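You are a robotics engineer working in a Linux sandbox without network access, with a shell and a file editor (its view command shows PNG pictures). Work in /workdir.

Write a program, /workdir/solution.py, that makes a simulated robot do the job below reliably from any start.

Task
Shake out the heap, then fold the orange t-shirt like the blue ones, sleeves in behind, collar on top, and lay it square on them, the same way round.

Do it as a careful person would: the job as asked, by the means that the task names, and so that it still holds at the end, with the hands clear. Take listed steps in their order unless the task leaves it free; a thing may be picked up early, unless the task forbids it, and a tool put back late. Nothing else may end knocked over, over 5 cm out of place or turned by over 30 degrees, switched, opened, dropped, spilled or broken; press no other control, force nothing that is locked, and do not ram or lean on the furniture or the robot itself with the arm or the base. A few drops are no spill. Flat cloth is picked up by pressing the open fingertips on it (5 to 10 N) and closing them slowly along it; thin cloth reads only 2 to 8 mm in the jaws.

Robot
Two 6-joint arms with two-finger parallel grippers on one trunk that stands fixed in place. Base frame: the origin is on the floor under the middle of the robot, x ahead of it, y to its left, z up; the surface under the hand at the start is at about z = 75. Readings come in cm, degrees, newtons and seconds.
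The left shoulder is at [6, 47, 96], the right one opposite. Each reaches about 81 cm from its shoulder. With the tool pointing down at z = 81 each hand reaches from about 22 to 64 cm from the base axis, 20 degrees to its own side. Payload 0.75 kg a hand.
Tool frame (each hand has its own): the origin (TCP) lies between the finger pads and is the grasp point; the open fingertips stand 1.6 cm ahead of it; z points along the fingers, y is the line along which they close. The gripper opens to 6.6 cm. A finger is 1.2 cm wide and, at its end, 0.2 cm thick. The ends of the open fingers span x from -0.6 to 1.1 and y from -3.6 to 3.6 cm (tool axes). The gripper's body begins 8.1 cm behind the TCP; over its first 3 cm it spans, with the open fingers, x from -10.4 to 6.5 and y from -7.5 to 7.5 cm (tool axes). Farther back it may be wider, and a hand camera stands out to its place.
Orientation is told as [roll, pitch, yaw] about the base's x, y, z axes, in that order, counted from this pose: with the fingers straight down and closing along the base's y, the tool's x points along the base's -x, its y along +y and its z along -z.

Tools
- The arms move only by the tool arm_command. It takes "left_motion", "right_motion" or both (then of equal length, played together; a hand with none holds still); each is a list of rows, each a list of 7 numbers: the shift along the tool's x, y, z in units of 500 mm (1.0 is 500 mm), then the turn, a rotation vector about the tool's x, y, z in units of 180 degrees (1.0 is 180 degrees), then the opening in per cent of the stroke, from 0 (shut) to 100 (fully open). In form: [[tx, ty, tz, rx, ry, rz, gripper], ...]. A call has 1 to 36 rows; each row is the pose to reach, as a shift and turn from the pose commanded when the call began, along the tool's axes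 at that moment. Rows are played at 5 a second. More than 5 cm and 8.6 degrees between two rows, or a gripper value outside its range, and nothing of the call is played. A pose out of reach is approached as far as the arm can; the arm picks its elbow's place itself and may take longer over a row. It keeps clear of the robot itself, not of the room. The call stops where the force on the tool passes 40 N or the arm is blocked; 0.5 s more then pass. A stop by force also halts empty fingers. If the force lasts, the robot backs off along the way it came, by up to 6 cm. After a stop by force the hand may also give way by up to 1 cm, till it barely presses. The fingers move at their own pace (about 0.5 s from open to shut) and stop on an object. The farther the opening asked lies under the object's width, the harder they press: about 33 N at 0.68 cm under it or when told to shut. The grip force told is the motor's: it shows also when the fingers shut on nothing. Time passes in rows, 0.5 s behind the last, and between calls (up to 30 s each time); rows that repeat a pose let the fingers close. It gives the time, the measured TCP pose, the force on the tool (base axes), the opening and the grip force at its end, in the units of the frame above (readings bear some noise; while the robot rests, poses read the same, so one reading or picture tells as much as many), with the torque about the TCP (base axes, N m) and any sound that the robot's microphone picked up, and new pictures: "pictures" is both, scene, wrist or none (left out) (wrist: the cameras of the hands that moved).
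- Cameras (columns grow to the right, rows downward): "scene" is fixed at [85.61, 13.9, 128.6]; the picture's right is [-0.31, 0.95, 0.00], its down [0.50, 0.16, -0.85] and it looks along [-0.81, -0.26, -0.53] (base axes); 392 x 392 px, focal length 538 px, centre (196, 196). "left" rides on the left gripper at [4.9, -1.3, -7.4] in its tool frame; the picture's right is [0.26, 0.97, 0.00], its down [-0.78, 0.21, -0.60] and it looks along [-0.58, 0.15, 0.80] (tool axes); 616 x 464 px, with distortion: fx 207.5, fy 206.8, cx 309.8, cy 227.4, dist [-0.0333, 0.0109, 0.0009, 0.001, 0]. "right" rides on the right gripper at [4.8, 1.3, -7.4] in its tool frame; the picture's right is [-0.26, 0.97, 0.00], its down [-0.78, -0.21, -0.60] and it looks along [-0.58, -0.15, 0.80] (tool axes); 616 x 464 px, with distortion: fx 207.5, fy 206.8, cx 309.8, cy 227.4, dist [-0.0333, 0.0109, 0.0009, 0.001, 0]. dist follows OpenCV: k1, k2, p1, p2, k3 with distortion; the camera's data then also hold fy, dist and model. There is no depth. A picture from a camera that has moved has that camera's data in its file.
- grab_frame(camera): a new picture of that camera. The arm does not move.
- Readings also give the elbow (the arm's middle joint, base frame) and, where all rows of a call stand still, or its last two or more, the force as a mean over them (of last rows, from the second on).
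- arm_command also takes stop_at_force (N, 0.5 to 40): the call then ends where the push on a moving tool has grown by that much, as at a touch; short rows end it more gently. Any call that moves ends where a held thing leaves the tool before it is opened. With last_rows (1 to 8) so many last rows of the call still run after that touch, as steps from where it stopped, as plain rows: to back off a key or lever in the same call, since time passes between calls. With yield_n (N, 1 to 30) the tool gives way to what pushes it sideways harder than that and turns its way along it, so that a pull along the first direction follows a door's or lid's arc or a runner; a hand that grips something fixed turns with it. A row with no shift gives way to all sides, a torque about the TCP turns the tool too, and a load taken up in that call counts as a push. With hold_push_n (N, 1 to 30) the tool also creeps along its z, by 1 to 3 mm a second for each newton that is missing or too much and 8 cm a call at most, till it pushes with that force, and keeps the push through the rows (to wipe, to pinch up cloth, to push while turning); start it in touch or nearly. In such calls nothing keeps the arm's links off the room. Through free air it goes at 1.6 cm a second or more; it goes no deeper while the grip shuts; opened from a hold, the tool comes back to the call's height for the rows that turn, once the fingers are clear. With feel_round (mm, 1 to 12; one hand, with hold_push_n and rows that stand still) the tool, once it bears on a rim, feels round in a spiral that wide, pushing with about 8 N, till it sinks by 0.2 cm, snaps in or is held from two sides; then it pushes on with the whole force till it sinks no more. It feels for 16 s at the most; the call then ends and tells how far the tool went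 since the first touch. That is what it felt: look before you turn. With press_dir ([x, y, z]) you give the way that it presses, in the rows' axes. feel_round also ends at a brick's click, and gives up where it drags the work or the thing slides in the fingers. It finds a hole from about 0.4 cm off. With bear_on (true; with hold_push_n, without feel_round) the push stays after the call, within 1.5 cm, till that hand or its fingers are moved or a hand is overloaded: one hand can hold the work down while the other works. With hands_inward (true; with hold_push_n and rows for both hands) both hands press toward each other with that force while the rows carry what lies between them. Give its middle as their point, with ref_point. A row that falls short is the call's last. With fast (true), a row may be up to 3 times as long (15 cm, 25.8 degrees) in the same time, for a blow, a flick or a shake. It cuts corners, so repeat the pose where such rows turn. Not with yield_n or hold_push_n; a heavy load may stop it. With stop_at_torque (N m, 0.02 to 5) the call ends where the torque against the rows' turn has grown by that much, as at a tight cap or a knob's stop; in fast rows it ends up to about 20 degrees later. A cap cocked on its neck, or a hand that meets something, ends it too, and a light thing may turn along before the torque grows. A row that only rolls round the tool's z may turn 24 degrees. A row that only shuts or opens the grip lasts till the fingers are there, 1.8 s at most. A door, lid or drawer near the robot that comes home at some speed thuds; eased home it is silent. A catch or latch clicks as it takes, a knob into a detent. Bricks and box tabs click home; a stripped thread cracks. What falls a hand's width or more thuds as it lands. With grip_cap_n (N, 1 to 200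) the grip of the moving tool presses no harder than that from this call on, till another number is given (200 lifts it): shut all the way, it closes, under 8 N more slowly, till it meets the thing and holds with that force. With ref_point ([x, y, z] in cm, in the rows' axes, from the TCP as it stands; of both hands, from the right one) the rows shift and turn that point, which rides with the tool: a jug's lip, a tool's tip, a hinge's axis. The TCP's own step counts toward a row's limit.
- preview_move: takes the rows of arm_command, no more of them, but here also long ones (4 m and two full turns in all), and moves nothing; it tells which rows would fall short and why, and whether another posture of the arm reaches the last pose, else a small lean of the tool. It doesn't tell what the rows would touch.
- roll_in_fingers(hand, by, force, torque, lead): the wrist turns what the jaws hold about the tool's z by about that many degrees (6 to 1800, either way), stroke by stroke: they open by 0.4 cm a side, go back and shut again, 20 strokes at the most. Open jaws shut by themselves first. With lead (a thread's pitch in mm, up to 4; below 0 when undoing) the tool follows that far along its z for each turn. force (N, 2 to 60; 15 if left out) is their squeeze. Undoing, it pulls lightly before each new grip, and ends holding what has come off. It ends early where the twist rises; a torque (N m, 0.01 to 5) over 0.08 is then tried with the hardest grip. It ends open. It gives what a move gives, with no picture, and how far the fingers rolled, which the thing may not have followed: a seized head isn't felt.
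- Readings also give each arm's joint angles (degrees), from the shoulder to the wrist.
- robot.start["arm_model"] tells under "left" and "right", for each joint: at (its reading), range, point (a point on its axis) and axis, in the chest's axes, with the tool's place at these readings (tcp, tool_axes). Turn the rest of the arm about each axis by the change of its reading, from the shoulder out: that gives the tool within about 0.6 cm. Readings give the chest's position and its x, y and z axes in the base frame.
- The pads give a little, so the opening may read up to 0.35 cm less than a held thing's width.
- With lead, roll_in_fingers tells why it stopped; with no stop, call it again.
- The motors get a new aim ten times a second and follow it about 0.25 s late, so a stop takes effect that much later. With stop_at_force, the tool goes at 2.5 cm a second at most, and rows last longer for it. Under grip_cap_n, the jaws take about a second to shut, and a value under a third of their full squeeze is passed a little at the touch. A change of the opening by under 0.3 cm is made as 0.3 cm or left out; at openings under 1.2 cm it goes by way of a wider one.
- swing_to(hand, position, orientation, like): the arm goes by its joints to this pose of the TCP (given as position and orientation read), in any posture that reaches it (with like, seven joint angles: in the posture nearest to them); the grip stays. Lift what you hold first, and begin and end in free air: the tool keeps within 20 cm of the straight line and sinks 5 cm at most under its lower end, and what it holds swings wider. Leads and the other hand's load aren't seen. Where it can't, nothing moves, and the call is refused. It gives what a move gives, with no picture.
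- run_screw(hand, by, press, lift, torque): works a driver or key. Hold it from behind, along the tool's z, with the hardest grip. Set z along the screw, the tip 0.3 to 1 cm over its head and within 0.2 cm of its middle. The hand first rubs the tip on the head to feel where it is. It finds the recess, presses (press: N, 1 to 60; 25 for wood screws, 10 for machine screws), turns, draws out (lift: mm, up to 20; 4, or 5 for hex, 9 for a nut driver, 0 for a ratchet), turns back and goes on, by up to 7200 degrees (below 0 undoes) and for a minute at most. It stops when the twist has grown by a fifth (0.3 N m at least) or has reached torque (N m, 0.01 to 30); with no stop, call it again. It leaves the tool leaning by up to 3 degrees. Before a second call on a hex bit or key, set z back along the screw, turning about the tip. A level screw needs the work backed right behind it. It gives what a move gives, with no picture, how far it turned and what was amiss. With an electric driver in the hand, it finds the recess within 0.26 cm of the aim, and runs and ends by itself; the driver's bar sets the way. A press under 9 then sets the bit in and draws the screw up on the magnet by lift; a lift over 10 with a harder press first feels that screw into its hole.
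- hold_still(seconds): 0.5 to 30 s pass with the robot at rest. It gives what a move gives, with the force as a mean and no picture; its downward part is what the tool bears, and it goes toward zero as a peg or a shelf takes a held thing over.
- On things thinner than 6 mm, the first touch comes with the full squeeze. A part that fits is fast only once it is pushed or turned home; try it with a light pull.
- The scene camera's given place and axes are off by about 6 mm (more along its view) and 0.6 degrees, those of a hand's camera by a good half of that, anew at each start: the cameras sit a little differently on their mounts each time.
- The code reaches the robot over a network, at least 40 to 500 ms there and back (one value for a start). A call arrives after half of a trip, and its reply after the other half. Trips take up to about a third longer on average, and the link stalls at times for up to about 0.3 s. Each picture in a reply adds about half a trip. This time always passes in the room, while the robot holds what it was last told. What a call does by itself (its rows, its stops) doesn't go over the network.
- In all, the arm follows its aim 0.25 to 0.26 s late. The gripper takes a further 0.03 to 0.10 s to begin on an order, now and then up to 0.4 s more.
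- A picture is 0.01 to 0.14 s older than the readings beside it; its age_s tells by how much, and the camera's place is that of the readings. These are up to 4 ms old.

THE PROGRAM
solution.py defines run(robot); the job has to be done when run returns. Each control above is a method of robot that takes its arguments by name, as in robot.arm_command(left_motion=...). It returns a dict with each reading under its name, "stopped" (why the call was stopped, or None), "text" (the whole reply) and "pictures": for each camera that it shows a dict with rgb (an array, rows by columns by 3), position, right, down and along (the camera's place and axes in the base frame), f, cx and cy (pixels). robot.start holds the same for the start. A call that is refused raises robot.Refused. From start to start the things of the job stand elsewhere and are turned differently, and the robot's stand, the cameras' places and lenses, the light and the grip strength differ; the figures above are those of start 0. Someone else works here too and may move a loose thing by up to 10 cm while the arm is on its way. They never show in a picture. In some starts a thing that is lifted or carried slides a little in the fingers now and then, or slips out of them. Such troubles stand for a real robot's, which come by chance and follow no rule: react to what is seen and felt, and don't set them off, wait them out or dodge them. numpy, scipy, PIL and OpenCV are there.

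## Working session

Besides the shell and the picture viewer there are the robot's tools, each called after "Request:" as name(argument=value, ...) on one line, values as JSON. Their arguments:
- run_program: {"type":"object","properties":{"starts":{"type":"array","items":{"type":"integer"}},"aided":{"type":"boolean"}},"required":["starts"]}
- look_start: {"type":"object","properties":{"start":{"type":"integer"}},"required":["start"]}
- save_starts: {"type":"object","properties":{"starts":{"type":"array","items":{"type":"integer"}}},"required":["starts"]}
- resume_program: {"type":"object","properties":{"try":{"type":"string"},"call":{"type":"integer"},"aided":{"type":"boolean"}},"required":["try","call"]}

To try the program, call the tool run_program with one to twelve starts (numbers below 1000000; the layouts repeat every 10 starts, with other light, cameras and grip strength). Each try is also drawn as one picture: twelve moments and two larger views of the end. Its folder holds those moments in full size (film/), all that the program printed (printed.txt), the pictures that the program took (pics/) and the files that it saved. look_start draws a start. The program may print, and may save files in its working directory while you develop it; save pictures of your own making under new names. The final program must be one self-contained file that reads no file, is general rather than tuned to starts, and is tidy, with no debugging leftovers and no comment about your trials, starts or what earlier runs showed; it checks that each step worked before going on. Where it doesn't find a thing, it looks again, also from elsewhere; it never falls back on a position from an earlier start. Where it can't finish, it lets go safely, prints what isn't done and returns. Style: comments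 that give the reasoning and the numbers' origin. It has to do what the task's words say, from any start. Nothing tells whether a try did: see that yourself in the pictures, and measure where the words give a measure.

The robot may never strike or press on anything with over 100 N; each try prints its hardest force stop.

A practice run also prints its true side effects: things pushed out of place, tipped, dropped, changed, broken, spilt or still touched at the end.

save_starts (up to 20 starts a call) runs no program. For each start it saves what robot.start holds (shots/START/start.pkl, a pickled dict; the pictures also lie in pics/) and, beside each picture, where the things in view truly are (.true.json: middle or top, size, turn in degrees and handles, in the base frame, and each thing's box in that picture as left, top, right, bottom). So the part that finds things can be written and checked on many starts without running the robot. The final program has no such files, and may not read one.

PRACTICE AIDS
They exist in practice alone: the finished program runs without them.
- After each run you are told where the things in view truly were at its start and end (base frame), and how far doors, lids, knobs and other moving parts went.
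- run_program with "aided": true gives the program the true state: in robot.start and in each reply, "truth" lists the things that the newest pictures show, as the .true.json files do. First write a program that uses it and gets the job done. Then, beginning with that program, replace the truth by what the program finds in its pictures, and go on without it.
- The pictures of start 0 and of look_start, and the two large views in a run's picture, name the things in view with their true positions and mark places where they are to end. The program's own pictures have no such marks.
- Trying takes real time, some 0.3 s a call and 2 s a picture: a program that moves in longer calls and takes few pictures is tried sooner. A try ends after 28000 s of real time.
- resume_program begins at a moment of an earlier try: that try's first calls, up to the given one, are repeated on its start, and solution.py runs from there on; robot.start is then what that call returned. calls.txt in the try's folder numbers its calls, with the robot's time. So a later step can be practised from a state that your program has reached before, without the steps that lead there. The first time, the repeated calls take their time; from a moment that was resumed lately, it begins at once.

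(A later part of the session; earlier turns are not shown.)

```bash
cd /workdir; cat src/00_head.py src/10_geom.py src/20_vision.py src/25_colour.py
```

```text
"""Shake out the orange t-shirt, fold it like the blue ones and lay it on them.

The hands' cameras first calibrate the arms on what they see of the table. All
later pictures are mapped onto the table's plane, where the outline of the
cloth tells what to do next:

1. Pick the heap up by one end and then by the opposite one, shake it, and hang
   it from the shoulders until it lies flat, face down and collar away.
2. Fold each side onto the back, hem first and then the sleeve.
3. Fold the shoulders over onto the hem, which brings the collar's front up.
4. Draw the packet by a corner along the table and up onto the pile.

Every step is looked at before the next. If one has gone wrong, the shirt is
shaken out again and the folding begins anew.

Lengths are in cm and angles in degrees, in the robot's base frame.
"""
import contextlib
import itertools
from dataclasses import dataclass, replace

import cv2
import numpy as np
from scipy import ndimage
from scipy.spatial import cKDTree
from scipy.spatial.transform import Rotation

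HANDS = ("left", "right")
SIDE = {"left": 1, "right": -1}
OTHER = {"left": "right", "right": "left"}
TABLE_Z = 75.0
TIP = 1.6       # the fingertips stand this far ahead of the TCP
STROKE = 6.6    # opening of the gripper at 100 per cent
UP = np.array([0.0, 0.0, 1.0])
TOOL_DOWN = np.diag([-1.0, 1.0, -1.0])


class Trouble(Exception):
    """A step did not work; the caller looks again and decides anew."""


class OutOfReach(Trouble):
    """No place or pose was found for a pinch; nothing has moved."""


class Missed(Trouble):
    """A pinch came up empty; the cloth lies about as it did."""


# ---------------------------------------------------------------- geometry

def unit(v):
    v = np.asarray(v, float)
    return v / np.linalg.norm(v, axis=-1, keepdims=True)


def heading(degrees):
    return np.array([np.cos(np.radians(degrees)), np.sin(np.radians(degrees))])


def azimuth(v):
    return float(np.degrees(np.arctan2(v[1], v[0])))


def wrap(degrees):
    return (degrees + 180.0) % 360.0 - 180.0


def turn(rotvec):
    return cv2.Rodrigues(np.asarray(rotvec, float))[0]


def rotvec(matrix):
    return Rotation.from_matrix(matrix).as_rotvec()


def at(xy, height):
    """The point over xy at this height above the table."""
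    return np.array([xy[0], xy[1], TABLE_Z + height])


def attitude(yaw, lean=0.0, toward=0.0):
    """Tool axes: fingers down and yawed, then leaning toward an azimuth."""
    dx, dy = heading(toward)
    return (turn(np.radians(lean) * np.array([dy, -dx, 0.0]))
            @ turn(np.radians(yaw) * UP) @ TOOL_DOWN)


@dataclass(frozen=True)
class Pose:
    """Place and axes of a TCP, and the opening of its fingers in cm."""
    p: np.ndarray
    axes: np.ndarray
    opening: float = 0.0

    def moved(self, shift):
        return replace(self, p=self.p + np.asarray(shift, float))

    def opened(self, opening):
        return replace(self, opening=opening)

    @property
    def tip(self):
        return self.p + TIP * self.axes[:, 2]


def tip_pose(tip, axes, opening=0.0):
    """The pose that puts the point between the fingertips at tip."""
    return Pose(np.asarray(tip, float) - TIP * axes[:, 2], axes, opening)


# Corners of the gripper's rails, camera and motor housing, from the fingertips.
BULK = np.array([[x, sign * y, -9.7] for x, y in ((3.5, 7.5), (-3.5, 7.5), (6.5, 3), (-10.4, 3))
                 for sign in (1, -1)])


def bulk(pose):
    return pose.tip + BULK @ pose.axes.T


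def stand_lack(p, axes):
    """How far a hand that reads as p, axes has to rise before the robot lets it near its stand.

    The stand ends at x = 17.3 and z = 83.3; the robot keeps 3 cm above it.
    """
    x, _, z = bulk(Pose(p, axes)).T
    return max(0.0, (86.5 - 5 * np.maximum(x - 17.8, 0) - z).max())


def swing(a, b):
    """The shortest turn, as a rotation vector, that takes direction a to b."""
    axis = np.cross(a, b)
    return axis * np.arctan2(np.linalg.norm(axis), a @ b) / (np.linalg.norm(axis) + 1e-12)


def blend(a, b, part, long_way=False):
    """The pose this part of the way from a to b; the wrist may roll the long way round."""
    lean = swing(a.axes[:, 2], b.axes[:, 2])
    roll = rotvec((turn(lean) @ a.axes).T @ b.axes)[2]
    if long_way:
        roll -= np.copysign(2 * np.pi, roll)
    return tip_pose(a.tip + part * (b.tip - a.tip),
                    turn(part * lean) @ a.axes @ turn(part * roll * UP),
                    a.opening + part * (b.opening - a.opening))


class Arm:
    """Kinematics of one arm, with the errors that its readings leave out.

    errors holds six joint offsets, a turn and a shift of the camera on its
    mount (tool axes) and a shift of the arm's foot; radians and cm.
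    """

    ERROR_SPREAD = np.r_[np.radians([1.2, 0.6, 0.8, 3, 3, 3]), np.radians([0.35] * 3),
                         [0.25] * 3, 0.8, 0.8, 0.3]

    def __init__(self, model, chest, chest_axes):
        to_base = np.array(chest_axes, float).T
        self.joints = [i for i, axis in enumerate(model["axis"]) if any(axis)]
        self.rest = np.radians(model["at"])[self.joints]
        self.limits = np.radians(model["range"])[self.joints]
        self.points = np.array(model["point"])[self.joints] @ to_base.T + chest
        self.directions = unit(np.array(model["axis"])[self.joints] @ to_base.T)
        self.tcp = to_base @ model["tcp"] + chest
        self.tool = turn(rotvec(to_base @ np.array(model["tool_axes"]).T))
        self.shoulder = self.points[1]
        self.hand_length = np.linalg.norm(self.tcp - self.points[4])
        self.length = (np.linalg.norm(self.points[2] - self.points[1])
                       + np.linalg.norm(self.points[4] - self.points[2]))
        # The shoulder's stop keeps the upper arm above the level; 2 degrees are spared.
        self.lowest_rise = (np.arcsin(unit(self.points[2] - self.shoulder)[2])
                            - (self.limits[1, 1] - self.rest[1]) + np.radians(2))
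        self.errors = np.zeros(len(self.ERROR_SPREAD))
        self.cast = None    # its camera's colour cast, from its first picture

    def forward(self, q):
        """TCP, tool axes and each joint's point and direction at these angles."""
        r, t = np.eye(3), np.zeros(3)
        points, directions = [], []
        for point, direction, angle in zip(self.points, self.directions, q - self.rest):
            points.append(r @ point + t)
            directions.append(r @ direction)
            step = turn(direction * angle)
            t, r = t + r @ (point - step @ point), r @ step
        return r @ self.tcp + t, r @ self.tool, np.array(points), np.array(directions)

    def inverse(self, p, axes, q):
        """Angles near q that give this pose (damped least squares), or None."""
        for _ in range(40):
            here, tool, points, directions = self.forward(q)
            miss = np.r_[p - here, 20 * cv2.Rodrigues(axes @ tool.T)[0].ravel()]
            if np.linalg.norm(miss) < 0.02:
                return q
            jac = np.vstack([np.cross(directions, here - points).T, 20 * directions.T])
            step = jac.T @ np.linalg.solve(jac @ jac.T + 0.3 * np.eye(6), miss)
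            q = q + step * min(1.0, 0.4 / np.abs(step).max())
        return None

    def readings_for(self, pose, q):
        """The joint readings at which the hand truly has this pose, or None."""
        offsets = self.errors[:6]
        # A joint that has come to rest at its stop may stay there.
        low = np.minimum(self.limits[:, 0] + 0.01, q - 0.002)
        high = np.maximum(self.limits[:, 1] - 0.01, q + 0.002)
        q = self.inverse(pose.p - self.errors[12:], pose.axes, q + offsets)
        if q is None:
            return None
        q = q - offsets
        return q if ((q > low) & (q < high)).all() else None

    def corrected(self, q, p, axes):
        """Where a frame on the hand truly is that reads as p, axes at angles q."""
        read_p, read_axes = self.forward(q)[:2]
        true_p, true_axes = self.forward(q + self.errors[:6])[:2]
        change = true_axes @ read_axes.T
        return true_p + self.errors[12:] + change @ (p - read_p), change @ axes

    def reaches(self, pose):
        """Whether the pose leaves 1.5 cm of stretch and 8 degrees of wrist bend to spare."""
        wrist = pose.p - self.hand_length * pose.axes[:, 2] - self.shoulder
        distance = np.linalg.norm(wrist)
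        if distance > self.length - 1.5:
            return False
        # Upper arm and forearm are equally long, and the elbow is up.
        slope, bend = np.arcsin(wrist[2] / distance), np.arccos(distance / self.length)
        forearm = np.r_[np.cos(slope - bend) * unit(wrist[:2]), np.sin(slope - bend)]
        return (slope + bend > self.lowest_rise
                and forearm @ pose.axes[:, 2] > np.cos(self.limits[4, 1] - np.radians(8)))

    def eased(self, pose):
        """The nearest pose in reach: leaned, and raised if its body would then touch the table."""
        for _ in range(4):
            leaned = self.leaned(pose)
            lack = TABLE_Z + 2.5 - bulk(leaned)[:, 2].min()
            if lack < 0.1:
                break
            pose = pose.moved(0.7 * lack * UP)
        return leaned

    def leaned(self, pose):
        """The pose, leaned away from the shoulder about the fingertips as far as reach needs."""
        if self.reaches(pose):
            return pose
        full = swing(pose.axes[:, 2], unit(pose.tip - self.shoulder))
        low, high = 0.0, 1.0
        for _ in range(9):
            part = (low + high) / 2
            if self.reaches(tip_pose(pose.tip, turn(part * full) @ pose.axes)):
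                high = part
            else:
                low = part
        return tip_pose(pose.tip, turn(high * full) @ pose.axes, pose.opening)

    def posture(self, pose):
        """Joint readings for the pose with the wrist rolled either way, or None."""
        for roll in (0.0, 2.0, -2.0):
            q = self.readings_for(pose, np.r_[self.rest[:5], roll])
            if q is not None:
                return q
        return None


# ---------------------------------------------------------------- pictures

class Grid:
    """A map of the table seen from above: x runs up the rows, y to the left."""

    def __init__(self, x_range, y_range, per_cm):
        self.far, self.left, self.per_cm = x_range[1], y_range[1], per_cm
        xs = np.arange(x_range[1], x_range[0], -1 / per_cm)
        ys = np.arange(y_range[1], y_range[0], -1 / per_cm)
        self.xy = np.stack(np.meshgrid(xs, ys, indexing="ij"), -1)
        self.shape = self.xy.shape[:2]

    def place(self, pixels):
        """Table coordinates of (column, row) pairs."""
        return np.array([self.far, self.left]) - np.asarray(pixels, float)[..., ::-1] / self.per_cm

    def pixel(self, xy):
        return ((np.array([self.far, self.left]) - xy) * self.per_cm)[..., ::-1]

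    def sample(self, image, xy):
        columns, rows = np.moveaxis(self.pixel(np.asarray(xy, float)), -1, 0)
        return ndimage.map_coordinates(image.astype(np.float32), [rows, columns],
                                       order=1, mode="nearest")

    def draw(self, polygon):
        image = np.zeros(self.shape, np.uint8)
        cv2.fillPoly(image, [np.round(16 * self.pixel(polygon)).astype(np.int32)], 1, shift=4)
        return image > 0

    def distance(self, mask):
        """Distance in cm from the mask's outline, below zero inside it."""
        def outside(m):
            return cv2.distanceTransform((~m).astype(np.uint8), cv2.DIST_L2, 5)
        return (outside(mask) - outside(~mask)) / self.per_cm


# The area that both arms work in, with a margin for what lies about it.
MAP = Grid((14, 80), (-72, 48), 5)

# The part of a hand's picture that its shut fingers hide, with a margin, as
# shares of the picture's width and height.
FINGERS = np.array([[0.503, 0.37], [0.32, 0.41], [0.18, 0.49], [0.14, 0.80], [0.04, 1.0],
                    [0.97, 1.0], [0.87, 0.80], [0.83, 0.49], [0.69, 0.41]])


class View:
    """One picture of a hand's camera and the arm's angles when it was taken."""

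    def __init__(self, picture, arm, angles):
        self.rgb = picture["rgb"]
        if arm.cast is None:
            arm.cast = colour_cast(self.rgb)
        self.colours = colours(self.rgb, arm.cast)
        self.arm, self.angles = arm, angles
        self.lens = np.array([[picture["f"], 0, picture["cx"]],
                              [0, picture.get("fy", picture["f"]), picture["cy"]], [0, 0, 1]])
        self.dist = np.array(picture.get("dist", np.zeros(5)), float)
        self.read_p = np.array(picture["position"], float)
        self.read_axes = turn(rotvec(np.array([picture[k] for k in ("right", "down", "along")]).T))
        self.clear = np.ones(self.rgb.shape[:2], np.uint8)
        cv2.fillPoly(self.clear, [np.int32(FINGERS * self.clear.shape[::-1])], 0)
        self.locate()

    def locate(self):
        """Take up the arm's present calibration."""
        tool = self.arm.forward(self.angles)[1]
        errors = self.arm.errors
        self.p, self.axes = self.arm.corrected(self.angles, self.read_p + tool @ errors[9:12],
                                               turn(tool @ errors[6:9]) @ self.read_axes)

    def pixels(self, points):
        """Where points show in the picture; far outside it if they don't."""
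        x, y, z = np.moveaxis((points - self.p) @ self.axes, -1, 0)
        x, y = x / np.maximum(z, 1e-3), y / np.maximum(z, 1e-3)
        r2 = np.minimum(x * x + y * y, 9.0)
        k1, k2, p1, p2, k3 = self.dist
        gain = 1 + r2 * (k1 + r2 * (k2 + r2 * k3))
        bent = np.stack([x * gain + 2 * p1 * x * y + p2 * (r2 + 2 * x * x),
                         y * gain + p1 * (r2 + 2 * y * y) + 2 * p2 * x * y], -1)
        bent[r2 > 5] = -9
        return bent * np.diag(self.lens)[:2] + self.lens[:2, 2]

    def from_above(self, images, height=0.0, grid=MAP):
        """Per-pixel images of this view, laid onto the level plane at a height."""
        points = np.dstack([grid.xy, np.full(grid.shape, TABLE_Z + height)])
        where = self.pixels(points).astype(np.float32)
        return [cv2.remap(np.float32(image), where, None, cv2.INTER_LINEAR) for image in images]

    def slant(self, grid=MAP):
        """Tangent of the angle from the vertical at which each map cell is seen."""
        return np.linalg.norm(grid.xy - self.p[:2], axis=-1) / (self.p[2] - TABLE_Z)

    def rays_to(self, xy):
        """Directions, in the camera's axes, to these places on the table."""
        return unit((np.c_[xy, np.full(len(xy), TABLE_Z)] - self.p) @ self.axes)


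# ---------------------------------------------------------------- colours
# Log ratios of the channels don't change with shade or exposure. As (red over
# green, blue over green), the orange cloth is about (0.65, -0.3), pale wood
# (0.07, -0.29), brown wood (0.27, -0.75), the yellow print (0.15, -0.85) and the
# blue cloth (-0.45, 0.4). Print and brown wood are too alike to part, so print
# is sought only within a shirt.

PALE_WOOD = np.array([0.07, -0.29])


def log_ratios(rgb):
    """Each pixel's two ratios, and where it is too dark for them to mean anything."""
    red, green, blue = cv2.split(np.log(cv2.GaussianBlur(np.float32(rgb), (0, 0), 0.7) + 2))
    return np.dstack([red - green, blue - green]), np.maximum(red, blue) < np.log(35)


def colour_cast(rgb):
    """How far light and camera shift the ratios (up to 0.1), going by the pale table top."""
    ratios, dark = log_ratios(rgb)
    pale = (np.abs(ratios - PALE_WOOD).max(-1) < 0.18) & ~dark
    return np.median(ratios[pale], axis=0) - PALE_WOOD if pale.mean() > 0.1 else np.zeros(2)


def colours(rgb, cast):
    """Masks of the shirts' colours, the two woods, and what is dark or grey as the robot is."""
    ratios, dark = log_ratios(rgb)
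    r, b = np.moveaxis(ratios - cast, -1, 0)
    # Both woods give 0.06 on this scale and the cloth 0.65; the limit lies midway.
    warm = (r + 0.45 * (b + 0.3) > 0.36) & (b > -0.7) & ~dark
    # The blurred rim of a red thing on wood would pass for orange.
    red_thing = cv2.erode(np.uint8(warm & (b > -0.1)), np.ones((3, 3)))
    orange = warm & (b < -0.1) & (cv2.dilate(red_thing, np.ones((9, 9))) == 0)
    wood = (b < -0.13) & (b > -1.1) & (r > -0.1) & (r < 0.4) & ~warm & ~dark
    return {"orange": orange,
            # Where it is overexposed, the print pales.
            "yellow": (b < np.where(rgb[..., 1] > 225, -0.36, -0.48)) & (r < 0.38) & ~dark,
            "blue": (b - r > 0.3) & (b > 0.1) & ~dark,
            "wood": wood,
            "brown": wood & (b < -0.5),
            "dull": dark | ((np.abs(r) < 0.15) & (np.abs(b - 0.03) < 0.15))}


def largest_piece(mask):
    """The largest connected part of a mask, with its holes filled."""
    labels, count = ndimage.label(mask)
    if not count:
        return mask
    return ndimage.binary_fill_holes(labels == 1 + np.bincount(labels.ravel())[1:].argmax())


def disc(radius):
    size = 2 * round(radius * MAP.per_cm) + 1
    return cv2.getStructuringElement(cv2.MORPH_ELLIPSE, (size, size))


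def area(mask):
    return mask.sum() / MAP.per_cm ** 2


class Sight:
    """What several views together show on a level plane.

    A thing's picture spills over the table behind it, another way in each
    view, so its outline is what all views that see a place agree on.
    """

    def __init__(self, views, height=0.5):
        self.views = views
        names = ("orange", "yellow", "blue", "wood", "brown")
        self.votes = {name: np.zeros(MAP.shape) for name in names}
        self.covered, self.seen = np.zeros(MAP.shape), np.zeros(MAP.shape)
        for view in views:
            clear, dull, *masks = view.from_above(
                [view.clear, view.colours["dull"], *(view.colours[name] for name in names)], height)
            covered = (clear > 0.99) & (view.slant() < 1.5)
            self.covered += covered
            # Where an arm is in the way, this view has no vote.
            seen = covered & (dull < 0.5)
            self.seen += seen
            masks = {name: mask > 0.5 for name, mask in zip(names, masks)}
            # The print, 8 cm across, belongs to the shirt round it.
            between = MAP.distance(MAP.distance(masks["orange"]) < 4) < -4
            masks["orange"] |= between & (MAP.distance(masks["yellow"]) < 0.8)
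            for name, mask in masks.items():
                self.votes[name] += seen & mask

    @property
    def bare(self):
        """Where the table's wood shows. A brown patch under 5 cm wide is a yellowish thing."""
        brown = np.uint8(self.votes["brown"] > 0.5 * self.seen)
        wide = cv2.morphologyEx(cv2.morphologyEx(brown, cv2.MORPH_CLOSE, disc(1.5)), cv2.MORPH_OPEN, disc(2.5))
        thing = (brown > 0) & (cv2.dilate(wide, disc(2.5)) == 0)
        return (self.votes["wood"] > 0.5 * self.seen) & (self.seen > 0.3 * self.covered) & ~thing

    def piece(self, colour):
        """Outline of the largest garment of this colour, with its print."""
        votes = self.votes[colour]
        mask = (votes > 0.4 * self.covered) & (votes >= self.seen)
        return largest_piece(cv2.morphologyEx(np.uint8(mask), cv2.MORPH_OPEN, disc(0.3)) > 0)

    def print_on(self, colour):
        """The yellow print: what all views call yellow within that garment's hull."""
        cloth = self.piece(colour)
        if not cloth.any():
            return cloth
        hull = MAP.draw(cv2.convexHull(np.float32(MAP.xy[cloth]))[:, 0])
        return largest_piece(hull & (self.seen > 0) & (self.votes["yellow"] >= self.seen))
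```

```bash
cd /workdir; cat src/27_shirt.py src/28_packet.py src/29_tow.py src/30_calib.py
```

```text
# ---------------------------------------------------------------- the shirt

@dataclass(frozen=True)
class Frame:
    """Axes on the table: u points to a garment's collar, v to the left of that."""
    origin: np.ndarray
    angle: float

    @property
    def u(self):
        return heading(self.angle)

    @property
    def v(self):
        return heading(self.angle + 90)

    def place(self, uv):
        return self.origin + np.asarray(uv, float) @ np.array([self.u, self.v])

    def local(self, xy):
        return (np.asarray(xy, float) - self.origin) @ np.array([self.u, self.v]).T


def mirror(half):
    """A whole outline from its left half."""
    half = np.array(half, float)
    return np.vstack([half, half[::-1] * [1, -1]])


# The outline of the shirt laid flat, as (u, v) in cm from the middle between
# the collar's tips: nape, collar's tip, shoulder seam, the cuff's upper and
# lower corners, armpit, the hem's corner.
SHIRT = mirror([(-1.5, 2.0), (0, 4.2), (-3.1, 10.8), (-9.3, 20.3), (-15.4, 16.3), (-14.0, 12.4), (-33.5, 12.4)])
LENGTH = 33.5


def outline(mask):
    """Table coordinates along the mask's outline."""
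    contours = cv2.findContours(np.uint8(mask), cv2.RETR_EXTERNAL, cv2.CHAIN_APPROX_NONE)[0]
    return MAP.place(max(contours, key=len)[:, 0])


def along_polygon(polygon):
    """Points about 1 cm apart on a polygon's sides, and the outward normals there."""
    points, normals = [], []
    for a, b in zip(polygon, np.roll(polygon, -1, 0)):
        count = round(np.linalg.norm(b - a))
        points += [a + (b - a) * (i + 0.5) / count for i in range(count)]
        normals += [unit([(b - a)[1], (a - b)[0]])] * count
    return np.array(points), np.array(normals)


class Lay:
    """How the shirt lies: the flat pattern, placed so that most of its edge meets the outline.

    A folded-over part only takes away from the outline, so the cloth has to
    lie inside the pattern, while the pattern may well stand out beyond it.
    """

    EDGE, NORMALS = along_polygon(SHIRT)

    def __init__(self, sight):
        self.mask = sight.piece("orange")
        self.cloth = MAP.xy[self.mask]
        self.distance = cv2.GaussianBlur(MAP.distance(self.mask), (0, 0), 2)
        self.outward = -np.dstack(np.gradient(self.distance)) * MAP.per_cm
        self.frame = max((self.refined(frame) for frame in self.guesses()), key=self.score)
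        self.matched, self.off = self.meets(self.frame)[:2]
        pattern = MAP.draw(self.frame.place(SHIRT))
        self.overlap = area(pattern & self.mask) / area(pattern | self.mask)
        inner = MAP.distance(self.mask) < -1.0
        self.face_up = area(inner & (sight.votes["yellow"] > 0.5 * sight.seen)) > 3

    def guesses(self):
        """The best few placings of a coarse search over all turns and shifts."""
        centre = self.cloth.mean(0)
        grid = Grid(centre[0] + np.array([-45, 45]), centre[1] + np.array([-45, 45]), 1.5)
        cloth = MAP.sample(self.mask, grid.xy)
        # Summed over the pattern, the Laplacian gives the length of shared edge.
        worth = 0.2 * cloth - 5.5 * cv2.Laplacian(cv2.GaussianBlur(cloth, (0, 0), 1.5), -1)
        small = Grid((-24, 24), (-24, 24), 1.5)
        found = []
        for angle in range(0, 360, 5):
            frame = Frame(0.5 * LENGTH * heading(angle), angle)
            scores = cv2.matchTemplate(worth, np.float32(small.draw(frame.place(SHIRT))), cv2.TM_CCORR)
            _, score, _, corner = cv2.minMaxLoc(scores)
            found.append((score, Frame(frame.origin + grid.place(corner) - 24, angle)))
        return [frame for _, frame in sorted(found, key=lambda f: -f[0])[:16]]

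    def meets(self, frame):
        """For each point of the pattern's edge: how well the outline runs there, and how far off."""
        points = frame.place(self.EDGE)
        normals = frame.place(self.NORMALS) - frame.origin
        off = MAP.sample(self.distance, points)
        facing = sum(MAP.sample(self.outward[..., i], points) * normals[:, i] for i in range(2))
        return np.exp(-(off / 1.3) ** 2) * np.clip(2 * facing - 1, 0, 1), off, points, normals

    def refined(self, frame):
        for _ in range(12):
            weight, off, points, normals = self.meets(frame)
            arms = points - frame.origin
            jac = np.c_[normals, arms[:, 0] * normals[:, 1] - arms[:, 1] * normals[:, 0]]
            step = np.linalg.solve(jac.T @ (weight[:, None] * jac) + np.diag([1, 1, 100]),
                                   -jac.T @ (weight * off))
            frame = Frame(frame.origin + step[:2], wrap(frame.angle + np.degrees(step[2])))
        return frame

    def score(self, frame):
        beyond = self.mask & (MAP.distance(MAP.draw(frame.place(SHIRT))) > 1.0)
        return self.meets(frame)[0].sum() - 0.3 * area(beyond)

    def edge_at(self, uv, outward):
        """The place where the outline crosses the line through uv in this direction."""
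        steps = np.arange(-4, 4, 0.1)
        line = self.frame.place(uv + steps[:, None] * unit(outward))
        inside = np.flatnonzero(MAP.sample(self.distance, line) < 0)
        if not len(inside):
            raise OutOfReach("the shirt's edge is not where its pattern has it")
        return line[inside[-1]]

    def shows(self, u, v):
        """Whether the outline follows the pattern round both (u, v) and (u, -v)."""
        near = [np.linalg.norm(self.EDGE - (u, side * v), axis=1) < 2.5 for side in (1, -1)]
        return (self.score(self.frame) > 38 and self.overlap > 0.5
                and all(np.abs(self.off[part]).mean() < 1.6 for part in near))

    @property
    def shows_shoulders(self):
        return self.shows(-2.5, 9.5)

    @property
    def shows_hem(self):
        return self.shows(-LENGTH, 10.5)

    def flat(self, slack):
        """The body has to match closely; the sleeves are tubes and may be short by slack."""
        sleeve = np.abs(self.EDGE[:, 1]) > 12.5
        return (self.overlap > 0.89 and np.abs(self.off[~sleeve]).max() < 2.2
                and np.abs(self.off[sleeve]).max() < slack)

    @property
    def centre(self):
        return self.frame.place((-LENGTH / 2, 0))


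class Packet:
    """A folded shirt that lies face up: its height, its axes and its outline.

    The print lies next to the fold, so it tells which end has the collar. The
    views agree on it only at its true height, which gives that height.
    """

    def __init__(self, views, colour, heights):
        sights = [Sight(views, height) for height in heights]
        prints = [sight.print_on(colour) for sight in sights]
        best = int(np.argmax([area(mask) for mask in prints]))
        if area(prints[best]) < 10:
            raise Trouble(f"no print shows on the {colour} shirt")
        self.top = heights[best]
        # Its edges are rounded, and stand out most 1 cm under the top.
        both = np.uint8(Sight(views, self.top - 1).piece(colour) | prints[best])
        self.mask = largest_piece(cv2.morphologyEx(both, cv2.MORPH_CLOSE, disc(1.4)) > 0)
        cloth, star = MAP.xy[self.mask], MAP.xy[prints[best]].mean(0)
        toward = azimuth(cloth.mean(0) - star)
        # Of all turns, the one in which the outline fills its box best.
        frames = [Frame(cloth.mean(0), toward + off) for off in np.arange(-40, 40)]
        frame = min(frames, key=lambda f: np.prod(np.diff(self.bounds(f), axis=0)))
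        low, high = self.bounds(frame)
        self.frame, self.size = Frame(frame.place((low + high) / 2), frame.angle), high - low
        self.star = self.frame.local(star)

    def neat(self, model, slack):
        """Whether it has the model's size, fills its box and shows its print in the middle.

        slack is for the length. The blue shirts' collars are so rounded that they
        measure 0.6 cm short.
        """
        return ((np.abs(self.size - model.size - (0.6, 0)) < (slack, 2.2)).all()
                and area(self.mask) > 0.86 * self.size.prod() and abs(self.star[1]) < 1.7)

    @property
    def collar_out(self):
        """The collar's end lies 12.3 cm from the print's middle; flipped back, 10 at the most."""
        return self.size[0] / 2 - self.star[0] > 10.9

    def corners(self):
        return self.frame.place(self.size / 2 * [[1, 1], [1, -1], [-1, -1], [-1, 1]])

    def gap(self, xy):
        """How far these places lie outside its box; below zero inside it."""
        return (np.abs(self.frame.local(xy)) - self.size / 2).max(-1)

    def bounds(self, frame):
        """Lower and upper (u, v) of the box round it, less bumps of 1 % of its area."""
        low, high = np.percentile(frame.local(MAP.xy[self.mask][::3]), [1, 99], axis=0)
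        return np.array([low, high]) + np.outer([-0.02, 0.02], high - low)


# ---------------------------------------------------------------- towing

class Tow:
    """A way to draw a folded shirt along by a corner of its fold.

    Hung from one hand it would close into a cone. Drawn flat it keeps its shape
    and follows like a trailer, and corner first it rides up the pile's edges as
    a bow does.
    """

    # A plate drawn at d from its middle turns about a point (d^2 + r^2) / d
    # behind the pinch, r being its radius of gyration: here d = 9 and r = 7.
    AXLE = 14.5

    def __init__(self, packet, pinch):
        self.packet, self.pinch = packet, pinch
        self.lead = azimuth(pinch)

    def axle(self, frame):
        return frame.place(self.pinch - self.AXLE * unit(self.pinch))

    def turned(self, frame, degrees):
        """The packet's frame, turned about the pinch."""
        angle = frame.angle + degrees
        return Frame(frame.place(self.pinch) - Frame(np.zeros(2), angle).place(self.pinch), angle)

    def way(self, goal, first, last, straight):
        """The packet's frames while its axle runs along a Bezier curve and then straight on."""
        start = self.packet.frame
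        a, b = heading(start.angle + self.lead), heading(goal.angle + self.lead)
        end = self.axle(goal) - straight * b
        points = np.array([self.axle(start), self.axle(start) + first * a, end - last * b, end])
        t = np.linspace(0, 1, 25)[:, None]
        axles = np.hstack([(1 - t) ** 3, 3 * t * (1 - t) ** 2, 3 * t * t * (1 - t), t ** 3]) @ points
        ahead = np.hstack([(1 - t) ** 2, 2 * t * (1 - t), t * t]) @ np.diff(points, axis=0)
        axles = np.vstack([axles, np.linspace(end, self.axle(goal), 8)[1:]])
        angles = [azimuth(v) - self.lead for v in [*ahead, *[b] * 7]]
        return [Frame(axle - self.axle(Frame(np.zeros(2), angle)), angle) for axle, angle in zip(axles, angles)]

    def cost(self, frames, room, pile, shoulder):
        """How much a way crowds other things, pulls sideways, or meets the pile askew."""
        rim = self.packet.size / 2 * list(itertools.product((-1, 0, 1), repeat=2))
        rims = np.array([frame.place(rim) for frame in frames])
        pinches = np.array([frame.place(self.pinch) for frame in frames])
        angles = np.array([frame.angle for frame in frames])
        steps = np.linalg.norm(np.diff(pinches, axis=0), axis=1)
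        crowded = np.maximum(3 - MAP.sample(room, rims), 0).max(1)
        askew = np.maximum(-pile.gap(rims), 0).max(1) * np.abs(wrap(angles - angles[-1])) / 90
        stretch = np.maximum(np.linalg.norm(pinches - shoulder, axis=1) - 68, 0)
        sideways = np.radians(wrap(np.diff(angles))) * self.AXLE / np.maximum(steps, 1e-3)
        return steps @ (0.3 + 3 * sideways ** 4 + (crowded ** 2 + 2 * askew ** 2 + 0.2 * stretch ** 2)[1:])

    def best_way(self, goal, *scene):
        ways = (self.way(goal, *shape) for shape in
                itertools.product(range(4, 45, 5), range(4, 45, 5), (8, 14, 20, 26)))
        return min(ways, key=lambda frames: self.cost(frames, *scene))

    def poses(self, frames, yaw, heights):
        """The hand's poses, 3 cm apart, from this yaw on; heights go by the way still to go."""
        places = np.array([frame.place(self.pinch) for frame in frames[::-1]])
        to_go = np.r_[0, np.cumsum(np.linalg.norm(np.diff(places, axis=0), axis=1))]
        yaws = yaw + np.unwrap([frame.angle - frames[0].angle for frame in frames], period=360)[::-1]
        marks = np.arange(0, to_go[-1] - 2, 3)[::-1]
        xs, ys, yaws = (np.interp(marks, to_go, values) for values in (*places.T, yaws))
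        return [tip_pose(at((x, y), height), attitude(turned))
                for x, y, turned, height in zip(xs, ys, yaws, np.interp(marks, *np.transpose(heights)))]


# ---------------------------------------------------------------- calibration
# The readings are off by degrees, which is centimetres on the table. Most of
# it is a fixed offset in each joint, so it can be found from the wood grain
# and marks of the table top, which have to coincide in all views.

def table_features(view):
    """Places and SIFT descriptors of marks on the table top."""
    grey = np.log(cv2.cvtColor(view.rgb, cv2.COLOR_RGB2GRAY) + 8.0)
    cloth = cv2.dilate(np.uint8(view.colours["orange"] | view.colours["blue"]), np.ones((7, 7)))
    top, usable = view.from_above([grey, view.clear * (1 - cloth)])
    usable = np.float32((usable > 0.99) & (view.slant() < 1.5))
    # Dividing by the local contrast takes out shadows and brings up faint grain.
    level = cv2.GaussianBlur(top * usable, (0, 0), 7) / (cv2.GaussianBlur(usable, (0, 0), 7) + 1e-3)
    detail = (top - level) * usable
    detail /= np.sqrt(cv2.GaussianBlur(detail ** 2, (0, 0), 10)) + 0.015
    image = np.uint8(np.clip(128 + 45 * detail, 0, 255))
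    sift = cv2.SIFT_create(contrastThreshold=0.02, edgeThreshold=15)
    found = sift.detect(image, cv2.erode(np.uint8(usable), np.ones((9, 9))))
    # All top views have the same heading, so the descriptors stay upright.
    upright = [cv2.KeyPoint(x, y, k.size, 0, k.response, k.octave)
               for (x, y), k in {k.pt: k for k in found if k.size > 2.2}.items()]
    if not upright:
        return np.zeros((0, 2)), np.zeros((0, 128), np.float32)
    upright, descriptors = sift.compute(image, upright)
    return MAP.place([k.pt for k in upright]), descriptors


def matching_marks(first, second, radius):
    """Pairs of places at which two views show the same mark."""
    (xy_a, looks_a), (xy_b, looks_b) = first, second
    if min(len(xy_a), len(xy_b)) < 10:
        return None
    unlike = ((looks_a ** 2).sum(1)[:, None] + (looks_b ** 2).sum(1) - 2 * looks_a @ looks_b.T)
    unlike[np.linalg.norm(xy_a[:, None] - xy_b, axis=2) > radius] = 1e9
    each = np.arange(len(xy_a))
    best, second_best = np.argpartition(unlike, 1, axis=1)[:, :2].T
    # Lowe's ratio test (0.8), and each must be the other's best match.
    good = ((unlike[each, best] < 0.64 * unlike[each, second_best])
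            & (unlike[each, best] < 330 ** 2) & (unlike.argmin(0)[best] == each))
    a, b = xy_a[good], xy_b[best[good]]
    if len(a) < 8:
        return None
    fitting = cv2.findHomography(a, b, cv2.RANSAC, 0.25)[1].ravel() > 0
    return (a[fitting], b[fitting]) if fitting.sum() >= 8 else None


def calibrate(arms, views):
    """Fit the arms' errors; returns the marks used and their median miss in pixels."""
    spread = np.concatenate([arm.ERROR_SPREAD for arm in arms])

    def take_up(x):
        for arm, errors in zip(arms, np.split(x * spread, len(arms))):
            arm.errors = errors
        for view in views:
            view.locate()

    def misses(x, pairs):
        take_up(x)
        result = []
        for a, b, rays_a, rays_b in pairs:
            rays = rays_a @ a.axes.T
            marks = a.p + rays * ((TABLE_Z - a.p[2]) / rays[:, 2:])
            result.append((b.rays_to(marks[:, :2]) - rays_b) * b.lens[0, 0])
        return np.vstack(result)

    x = np.concatenate([arm.errors for arm in arms]) / spread
    # 6 degrees on each of two views 45 cm up make 10 cm; then a finer round.
    for radius in (10.0, 1.5):
        take_up(x)
        features = [table_features(view) for view in views]
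        pairs = []
        for (a, marks_a), (b, marks_b) in itertools.combinations(zip(views, features), 2):
            found = matching_marks(marks_a, marks_b, radius)
            if found:
                pairs.append((a, b, a.rays_to(found[0]), b.rays_to(found[1])))
        if not pairs:
            return 0, np.inf
        for _ in range(10):
            miss = misses(x, pairs)
            jac = np.stack([(misses(x + 1e-3 * e, pairs) - miss).ravel() / 1e-3
                            for e in np.eye(len(x))], 1)
            size = np.linalg.norm(miss, axis=1)
            scale = max(0.5, 1.5 * np.median(size))
            # Cauchy weights drop shadows and things that stand above the top.
            weight = np.repeat(1 / (scale ** 2 + size ** 2) / 2, 3)
            x = x - np.linalg.solve(jac.T @ (weight[:, None] * jac) + np.eye(len(x)),
                                    jac.T @ (weight * miss.ravel()) + x)
    size = np.linalg.norm(misses(x, pairs), axis=1)
    return int((size < 1.5).sum()), float(np.median(size))
```

```bash
cd /workdir; cat src/40_body.py src/45_hands.py src/90_run.py
```

```text
# ---------------------------------------------------------------- moving

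class Body:
    """Both arms. Moves are planned in true places and sent in the readings' terms."""

    def __init__(self, robot):
        self.robot, self.reply = robot, robot.start
        self.arms = {hand: Arm(self.reply["arm_model"][hand], self.reply["chest position"],
                               self.reply["chest axes"]) for hand in HANDS}
        self.opening = {hand: self.width(hand) for hand in HANDS}

    def width(self, hand):
        return self.reply[hand + "_gripper_width"]

    def angles(self, hand):
        return np.radians(self.reply[hand + "_joint angles"])[self.arms[hand].joints]

    def reading(self, hand):
        """Place and axes of the TCP as the robot has them."""
        return self.arms[hand].forward(self.angles(hand))[:2]

    def pose(self, hand):
        """Where the hand truly is, with the opening that it was last told."""
        arm, q = self.arms[hand], self.angles(hand)
        p, axes = arm.forward(q + arm.errors[:6])[:2]
        return Pose(p + arm.errors[12:], axes, self.opening[hand])

    def rows(self, hand, way, counts, long_way):
        """Readings (place, axes, opening) along a way; None if a joint would pass its limit."""
        arm, q = self.arms[hand], self.angles(hand)
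        result = []
        for leg, (a, b, count) in enumerate(zip(way, way[1:], counts)):
            for part in np.arange(1, count + 1) / count:
                pose = arm.eased(blend(a, b, part, long_way and leg == 0))
                q = arm.readings_for(pose, q)
                if q is None:
                    return None
                p, axes = arm.forward(q)[:2]
                result.append((p + stand_lack(p, axes) * UP, axes, pose.opening))
        return result

    def plan(self, ways, step, fast):
        """Rows of equal number for the hands, each within the limits of one row."""
        ways = {hand: [self.pose(hand), *way] for hand, way in ways.items()}
        degrees = 25.0 if fast else 8.4
        counts = np.full(len(next(iter(ways.values()))) - 1, 12)
        long_way = {hand: self.rows(hand, way, counts, False) is None for hand, way in ways.items()}
        for attempt in range(8):
            rows = {hand: self.rows(hand, way, counts, long_way[hand]) for hand, way in ways.items()}
            size = np.zeros(counts.sum())
            for hand, poses in rows.items():
                if poses is None:
                    raise Trouble(f"the {hand} hand cannot reach {np.round(ways[hand][-1].tip)}")
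                start = self.reading(hand)
                for i, (a, b) in enumerate(zip([start, *poses], poses)):
                    size[i] = max(size[i], np.linalg.norm(b[0] - a[0]) / step,
                                  np.degrees(np.linalg.norm(rotvec(a[1].T @ b[1]))) / degrees)
            worst = np.maximum.reduceat(size, np.cumsum(counts) - counts)
            if attempt and worst.max() <= 1:
                return rows
            needed = np.clip(np.ceil(counts * worst), 1, 90).astype(int)
            counts = np.maximum(counts, needed) if attempt else needed
        raise Trouble("the way has a jump in it")

    def play(self, rows, **options):
        """Send rows that are given from the present pose; a call takes 36 at the most."""
        origin = {hand: self.reading(hand) for hand in rows}
        for first in range(0, len(next(iter(rows.values()))), 36):
            motions = {}
            for hand, poses in rows.items():
                p0, axes0 = origin[hand][:2]
                batch = poses[first:first + 36]
                motions[hand + "_motion"] = [
                    np.r_[axes0.T @ (p - p0) / 50, rotvec(axes0.T @ axes) / np.pi,
                          np.clip(100 * opening / STROKE, 0, 100)].tolist()
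                    for p, axes, opening in batch]
                origin[hand], self.opening[hand] = batch[-1], batch[-1][2]
            try:
                self.reply = self.robot.arm_command(**motions, pictures="none", **options)
            except self.robot.Refused as refusal:
                raise Trouble(f"a move was refused ({refusal})") from refusal
            if self.reply["stopped"]:
                raise Trouble(f"a move was stopped ({self.reply['stopped']})")

    def move(self, ways, step=4.8, rest=0, fast=False):
        """Take the hands through their poses together, step cm to a row of 0.2 s.

        Each move starts from the measured pose, so it also makes up for the
        sag and lag that the last one left.
        """
        rows = self.plan(ways, step, fast)
        self.play({hand: poses + poses[-1:] * rest for hand, poses in rows.items()},
                  **({"fast": True} if fast else {}))
        for hand, poses in rows.items():
            if np.linalg.norm(self.reading(hand)[0] - poses[-1][0]) > 4.5:
                raise Trouble(f"the {hand} hand has not arrived")

    def grip(self, openings, **options):
        """Keep the hands where they are and run their fingers through these openings."""
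        self.play({hand: [(*self.reading(hand), opening) for opening in steps]
                   for hand, steps in openings.items()}, **options)

    def view(self, hand):
        picture = self.robot.grab_frame(camera=hand)["pictures"][hand]
        return View(picture, self.arms[hand], self.angles(hand))


# ---------------------------------------------------------------- hands on cloth

EMPTY = 0.1      # shut on nothing the jaws read 0.0, on two layers 0.2


def yaw_of(axes):
    """The yaw of a tool attitude, whichever way it leans."""
    return azimuth(-(turn(swing(axes[:, 2], -UP)) @ axes)[:, 0])


@dataclass(frozen=True)
class Bite:
    """A pinch across an edge: one finger depth cm inside it, the other outside."""
    edge: np.ndarray
    inward: float
    depth: float = 2.2
    opening: float = 3.4


class Hands(Body):
    """Looking at cloth, and picking it up and putting it down."""

    room = None     # map of the distance from the nearest other thing or the table's edge

    @staticmethod
    def mirrored(hand, x, y, z, yaw, lean, toward):
        """A pose given for the right hand, or its mirror image for the left."""
        m = -SIDE[hand]
        return Pose(np.array([x, m * y, z], float), attitude(m * yaw, lean, m * toward))

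    def parked(self, hand):
        return self.mirrored(hand, 30, -36, 108, 30, 10, 30)

    def park(self):
        """Take the hands aside one by one; if they are crossed, the first gets a second turn."""
        for hand in (*HANDS, HANDS[0]):
            if np.linalg.norm(self.pose(hand).p - self.parked(hand).p) > 4.5:
                with contextlib.suppress(Trouble):
                    self.move({hand: [self.parked(hand)]})

    def alone(self, ways):
        """These ways, and for a hand that has none, one that takes it aside."""
        legs = len(next(iter(ways.values())))
        return {hand: ways.get(hand, [self.parked(hand)] * legs) for hand in HANDS}

    def overlook(self, hand, xy, yaw, distance=35, least=12):
        """A pose that points at a place from above, leaning no more than reach needs."""
        arm = self.arms[hand]
        toward = azimuth(xy - arm.shoulder[:2])
        for lean in range(least, 80, 3):
            axes = attitude(yaw, lean, toward)
            pose = tip_pose(at(xy, 0) - distance * axes[:, 2], axes)
            if arm.reaches(pose):
                break
        return pose

    def views_from(self, poses):
        self.move({hand: [pose] for hand, pose in poses.items()}, rest=1)
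        return [self.view(hand) for hand in poses]

    def survey(self, centre, size=1.0):
        """Four views round a place. The fingers leave each camera a strip 25 cm deep."""
        views, centre = [], np.clip(centre, (28, -24), (54, 24))
        for spots in ({"left": ((10, 6), -15), "right": ((-10, -6), 15)},
                      {"left": ((0, 13), -105), "right": ((0, -13), 105)}):
            views += self.views_from({hand: self.overlook(hand, centre + size * np.array(shift), yaw)
                                      for hand, (shift, yaw) in spots.items()})
        return views

    def fits(self, hand, pose, partner=None):
        """Whether a hand can work at this pose, clear of table, stand and partner hand."""
        arm = self.arms[hand]
        if not (arm.reaches(pose) and arm.reaches(pose.moved(4 * UP))):
            return False
        fingers = pose.tip[:2] + np.outer([-0.5, 0.5], pose.opening * pose.axes[:2, 1])
        if pose.tip[2] < TABLE_Z + 1 and MAP.sample(self.room, fingers).min() < 0.5:
            return False
        if bulk(pose)[:, 2].min() < TABLE_Z + 3:
            return False
        if partner is not None:
            gap = partner - pose.tip[:2]
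            if ((bulk(pose)[:, :2] - pose.tip[:2]) @ unit(gap)).max() > np.linalg.norm(gap) / 2 - 1.2:
                return False
        q = arm.posture(pose)
        return q is not None and stand_lack(*arm.forward(q)[:2]) == 0

    def stance(self, hand, bite, partner=None, height=0.0, slack=45):
        """The open hand's pose for a bite, and the way that its outer finger closes.

        It leans only about the closing line, so that both fingertips touch.
        """
        ahead = azimuth(bite.edge - self.arms[hand].shoulder[:2] if partner is None
                        else partner - bite.edge)
        options = [(abs(off) + 0.5 * abs(lean) + 0.15 * abs(wrap(bite.inward + off + side - ahead)),
                    bite.inward + off, side, lean)
                   for off in range(-slack, slack + 1, 15) for side in (90, -90)
                   for lean in range(-25, 41, 5)]
        for _, inward, side, lean in sorted(options):
            middle = bite.edge + heading(inward) * (bite.depth - bite.opening / 2)
            pose = tip_pose(at(middle, height), attitude(inward + side, lean, inward + side), bite.opening)
            if self.fits(hand, pose, partner):
                return pose, heading(inward)
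        raise OutOfReach(f"the {hand} hand cannot pinch at {np.round(bite.edge)}")

    def landing(self, hand, xy, yaw, partner):
        """A pose just over a place with about this yaw, so that what is held isn't twisted.

        Near the robot's stand the hand has to stay higher, or tilt away from it.
        """
        options = [(abs(off) + 0.3 * abs(lean) + 8 * height + tilt, yaw + off, lean, height, tilt)
                   for off in range(-20, 21, 10) for lean in range(-25, 41, 5)
                   for height in (3, 4, 5, 6) for tilt in (0, 12, 24)]
        for _, turned, lean, height, tilt in sorted(options):
            pose = tip_pose(at(xy, height), turn([0, np.radians(tilt), 0]) @ attitude(turned, lean, turned))
            if self.fits(hand, pose, partner):
                return pose
        raise OutOfReach(f"the {hand} hand cannot lay cloth at {np.round(xy)}")

    def pinch(self, stances, clearance=4.0, alone=False):
        """Press the open fingertips down, shut them along the cloth and lift it a little."""
        ways = {hand: [pose.moved((clearance + 5) * UP), pose.moved(clearance * UP)]
                for hand, (pose, _) in stances.items()}
        self.move(self.alone(ways) if alone else ways)
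        self.move({hand: [pose.moved(UP)] for hand, (pose, _) in stances.items()}, step=2.5)
        # Told 6 N, the soft joints give 7 to 10.
        self.grip({hand: [pose.opening] * 4 for hand, (pose, _) in stances.items()}, hold_push_n=6)
        # The outer finger goes 70 % of the way, so that it gathers the very edge.
        rows, held = {}, {}
        for hand, (pose, inward) in stances.items():
            p, axes = self.reading(hand)
            shift = np.r_[0.2 * pose.opening * inward, 0]
            parts = np.minimum(np.arange(1, 8) / 6, 1)
            rows[hand] = [(p + part * shift, axes, (1 - part) * pose.opening) for part in parts]
            held[hand] = pose.moved(shift).opened(0.0)
        self.play(rows)
        self.move({hand: [pose.moved(3 * UP)] for hand, pose in held.items()})
        if not all(self.holds(hand) for hand in held):
            self.let_go({hand: -inward for hand, (_, inward) in stances.items()})
            raise Missed("a pinch caught no cloth")
        return held

    def holds(self, hand):
        return self.opening[hand] == 0 and self.width(hand) >= EMPTY

    def carry(self, ways, **options):
        self.move(ways, **options)
        if not all(self.holds(hand) for hand in ways):
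            raise Trouble("the cloth has slipped out of the fingers")

    def shake(self, hands):
        """Two sharp dips of 8 cm, which let folds that cling fall open."""
        self.carry({hand: [self.pose(hand).moved(-8 * dip * UP) for dip in (1, 1, 0, 0) * 2]
                    for hand in hands}, step=14, fast=True, rest=2)

    def turn_over(self, held, ends, arc):
        """Carry pinched edges over to their end poses; arc lists parts of the way and heights."""
        ways = {}
        for hand, end in ends.items():
            poses = [blend(held[hand], end, part) for part, _ in arc]
            ways[hand] = [tip_pose(at(pose.tip, max(height, pose.tip[2] - TABLE_Z)), pose.axes)
                          for pose, (_, height) in zip(poses, arc)] + [end]
        self.carry(ways, step=3, rest=1)

    def let_go(self, aways, opening=3.0):
        """Open, stroke the pinched edge down the way it should fall, and rise."""
        if not aways:
            return
        self.grip({hand: [opening] for hand in aways})
        try:
            self.move({hand: [self.pose(hand).moved(np.r_[away, rise]) for rise in (1.5, 8)]
                       for hand, away in aways.items()}, step=3)
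        except Trouble:
            # Next to its stand the robot may not allow the stroke.
            for hand in aways:
                self.rise(hand)

    def rise(self, hand):
        """Open a hand and take it straight up. This needs no plan, so it can always be done."""
        p, axes = self.reading(hand)
        with contextlib.suppress(Trouble):
            self.play({hand: [(p + 3 * max(row, 0) * UP, axes, 4.0) for row in range(-1, 5)]})


def run(robot):
    job = Job(robot)
    try:
        job.do()
        print("The orange shirt lies folded and square on the pile.")
    except Trouble as trouble:
        print(f"Not done, from {job.step} on: {trouble}.")
    finally:
        job.let_go_safely()
```

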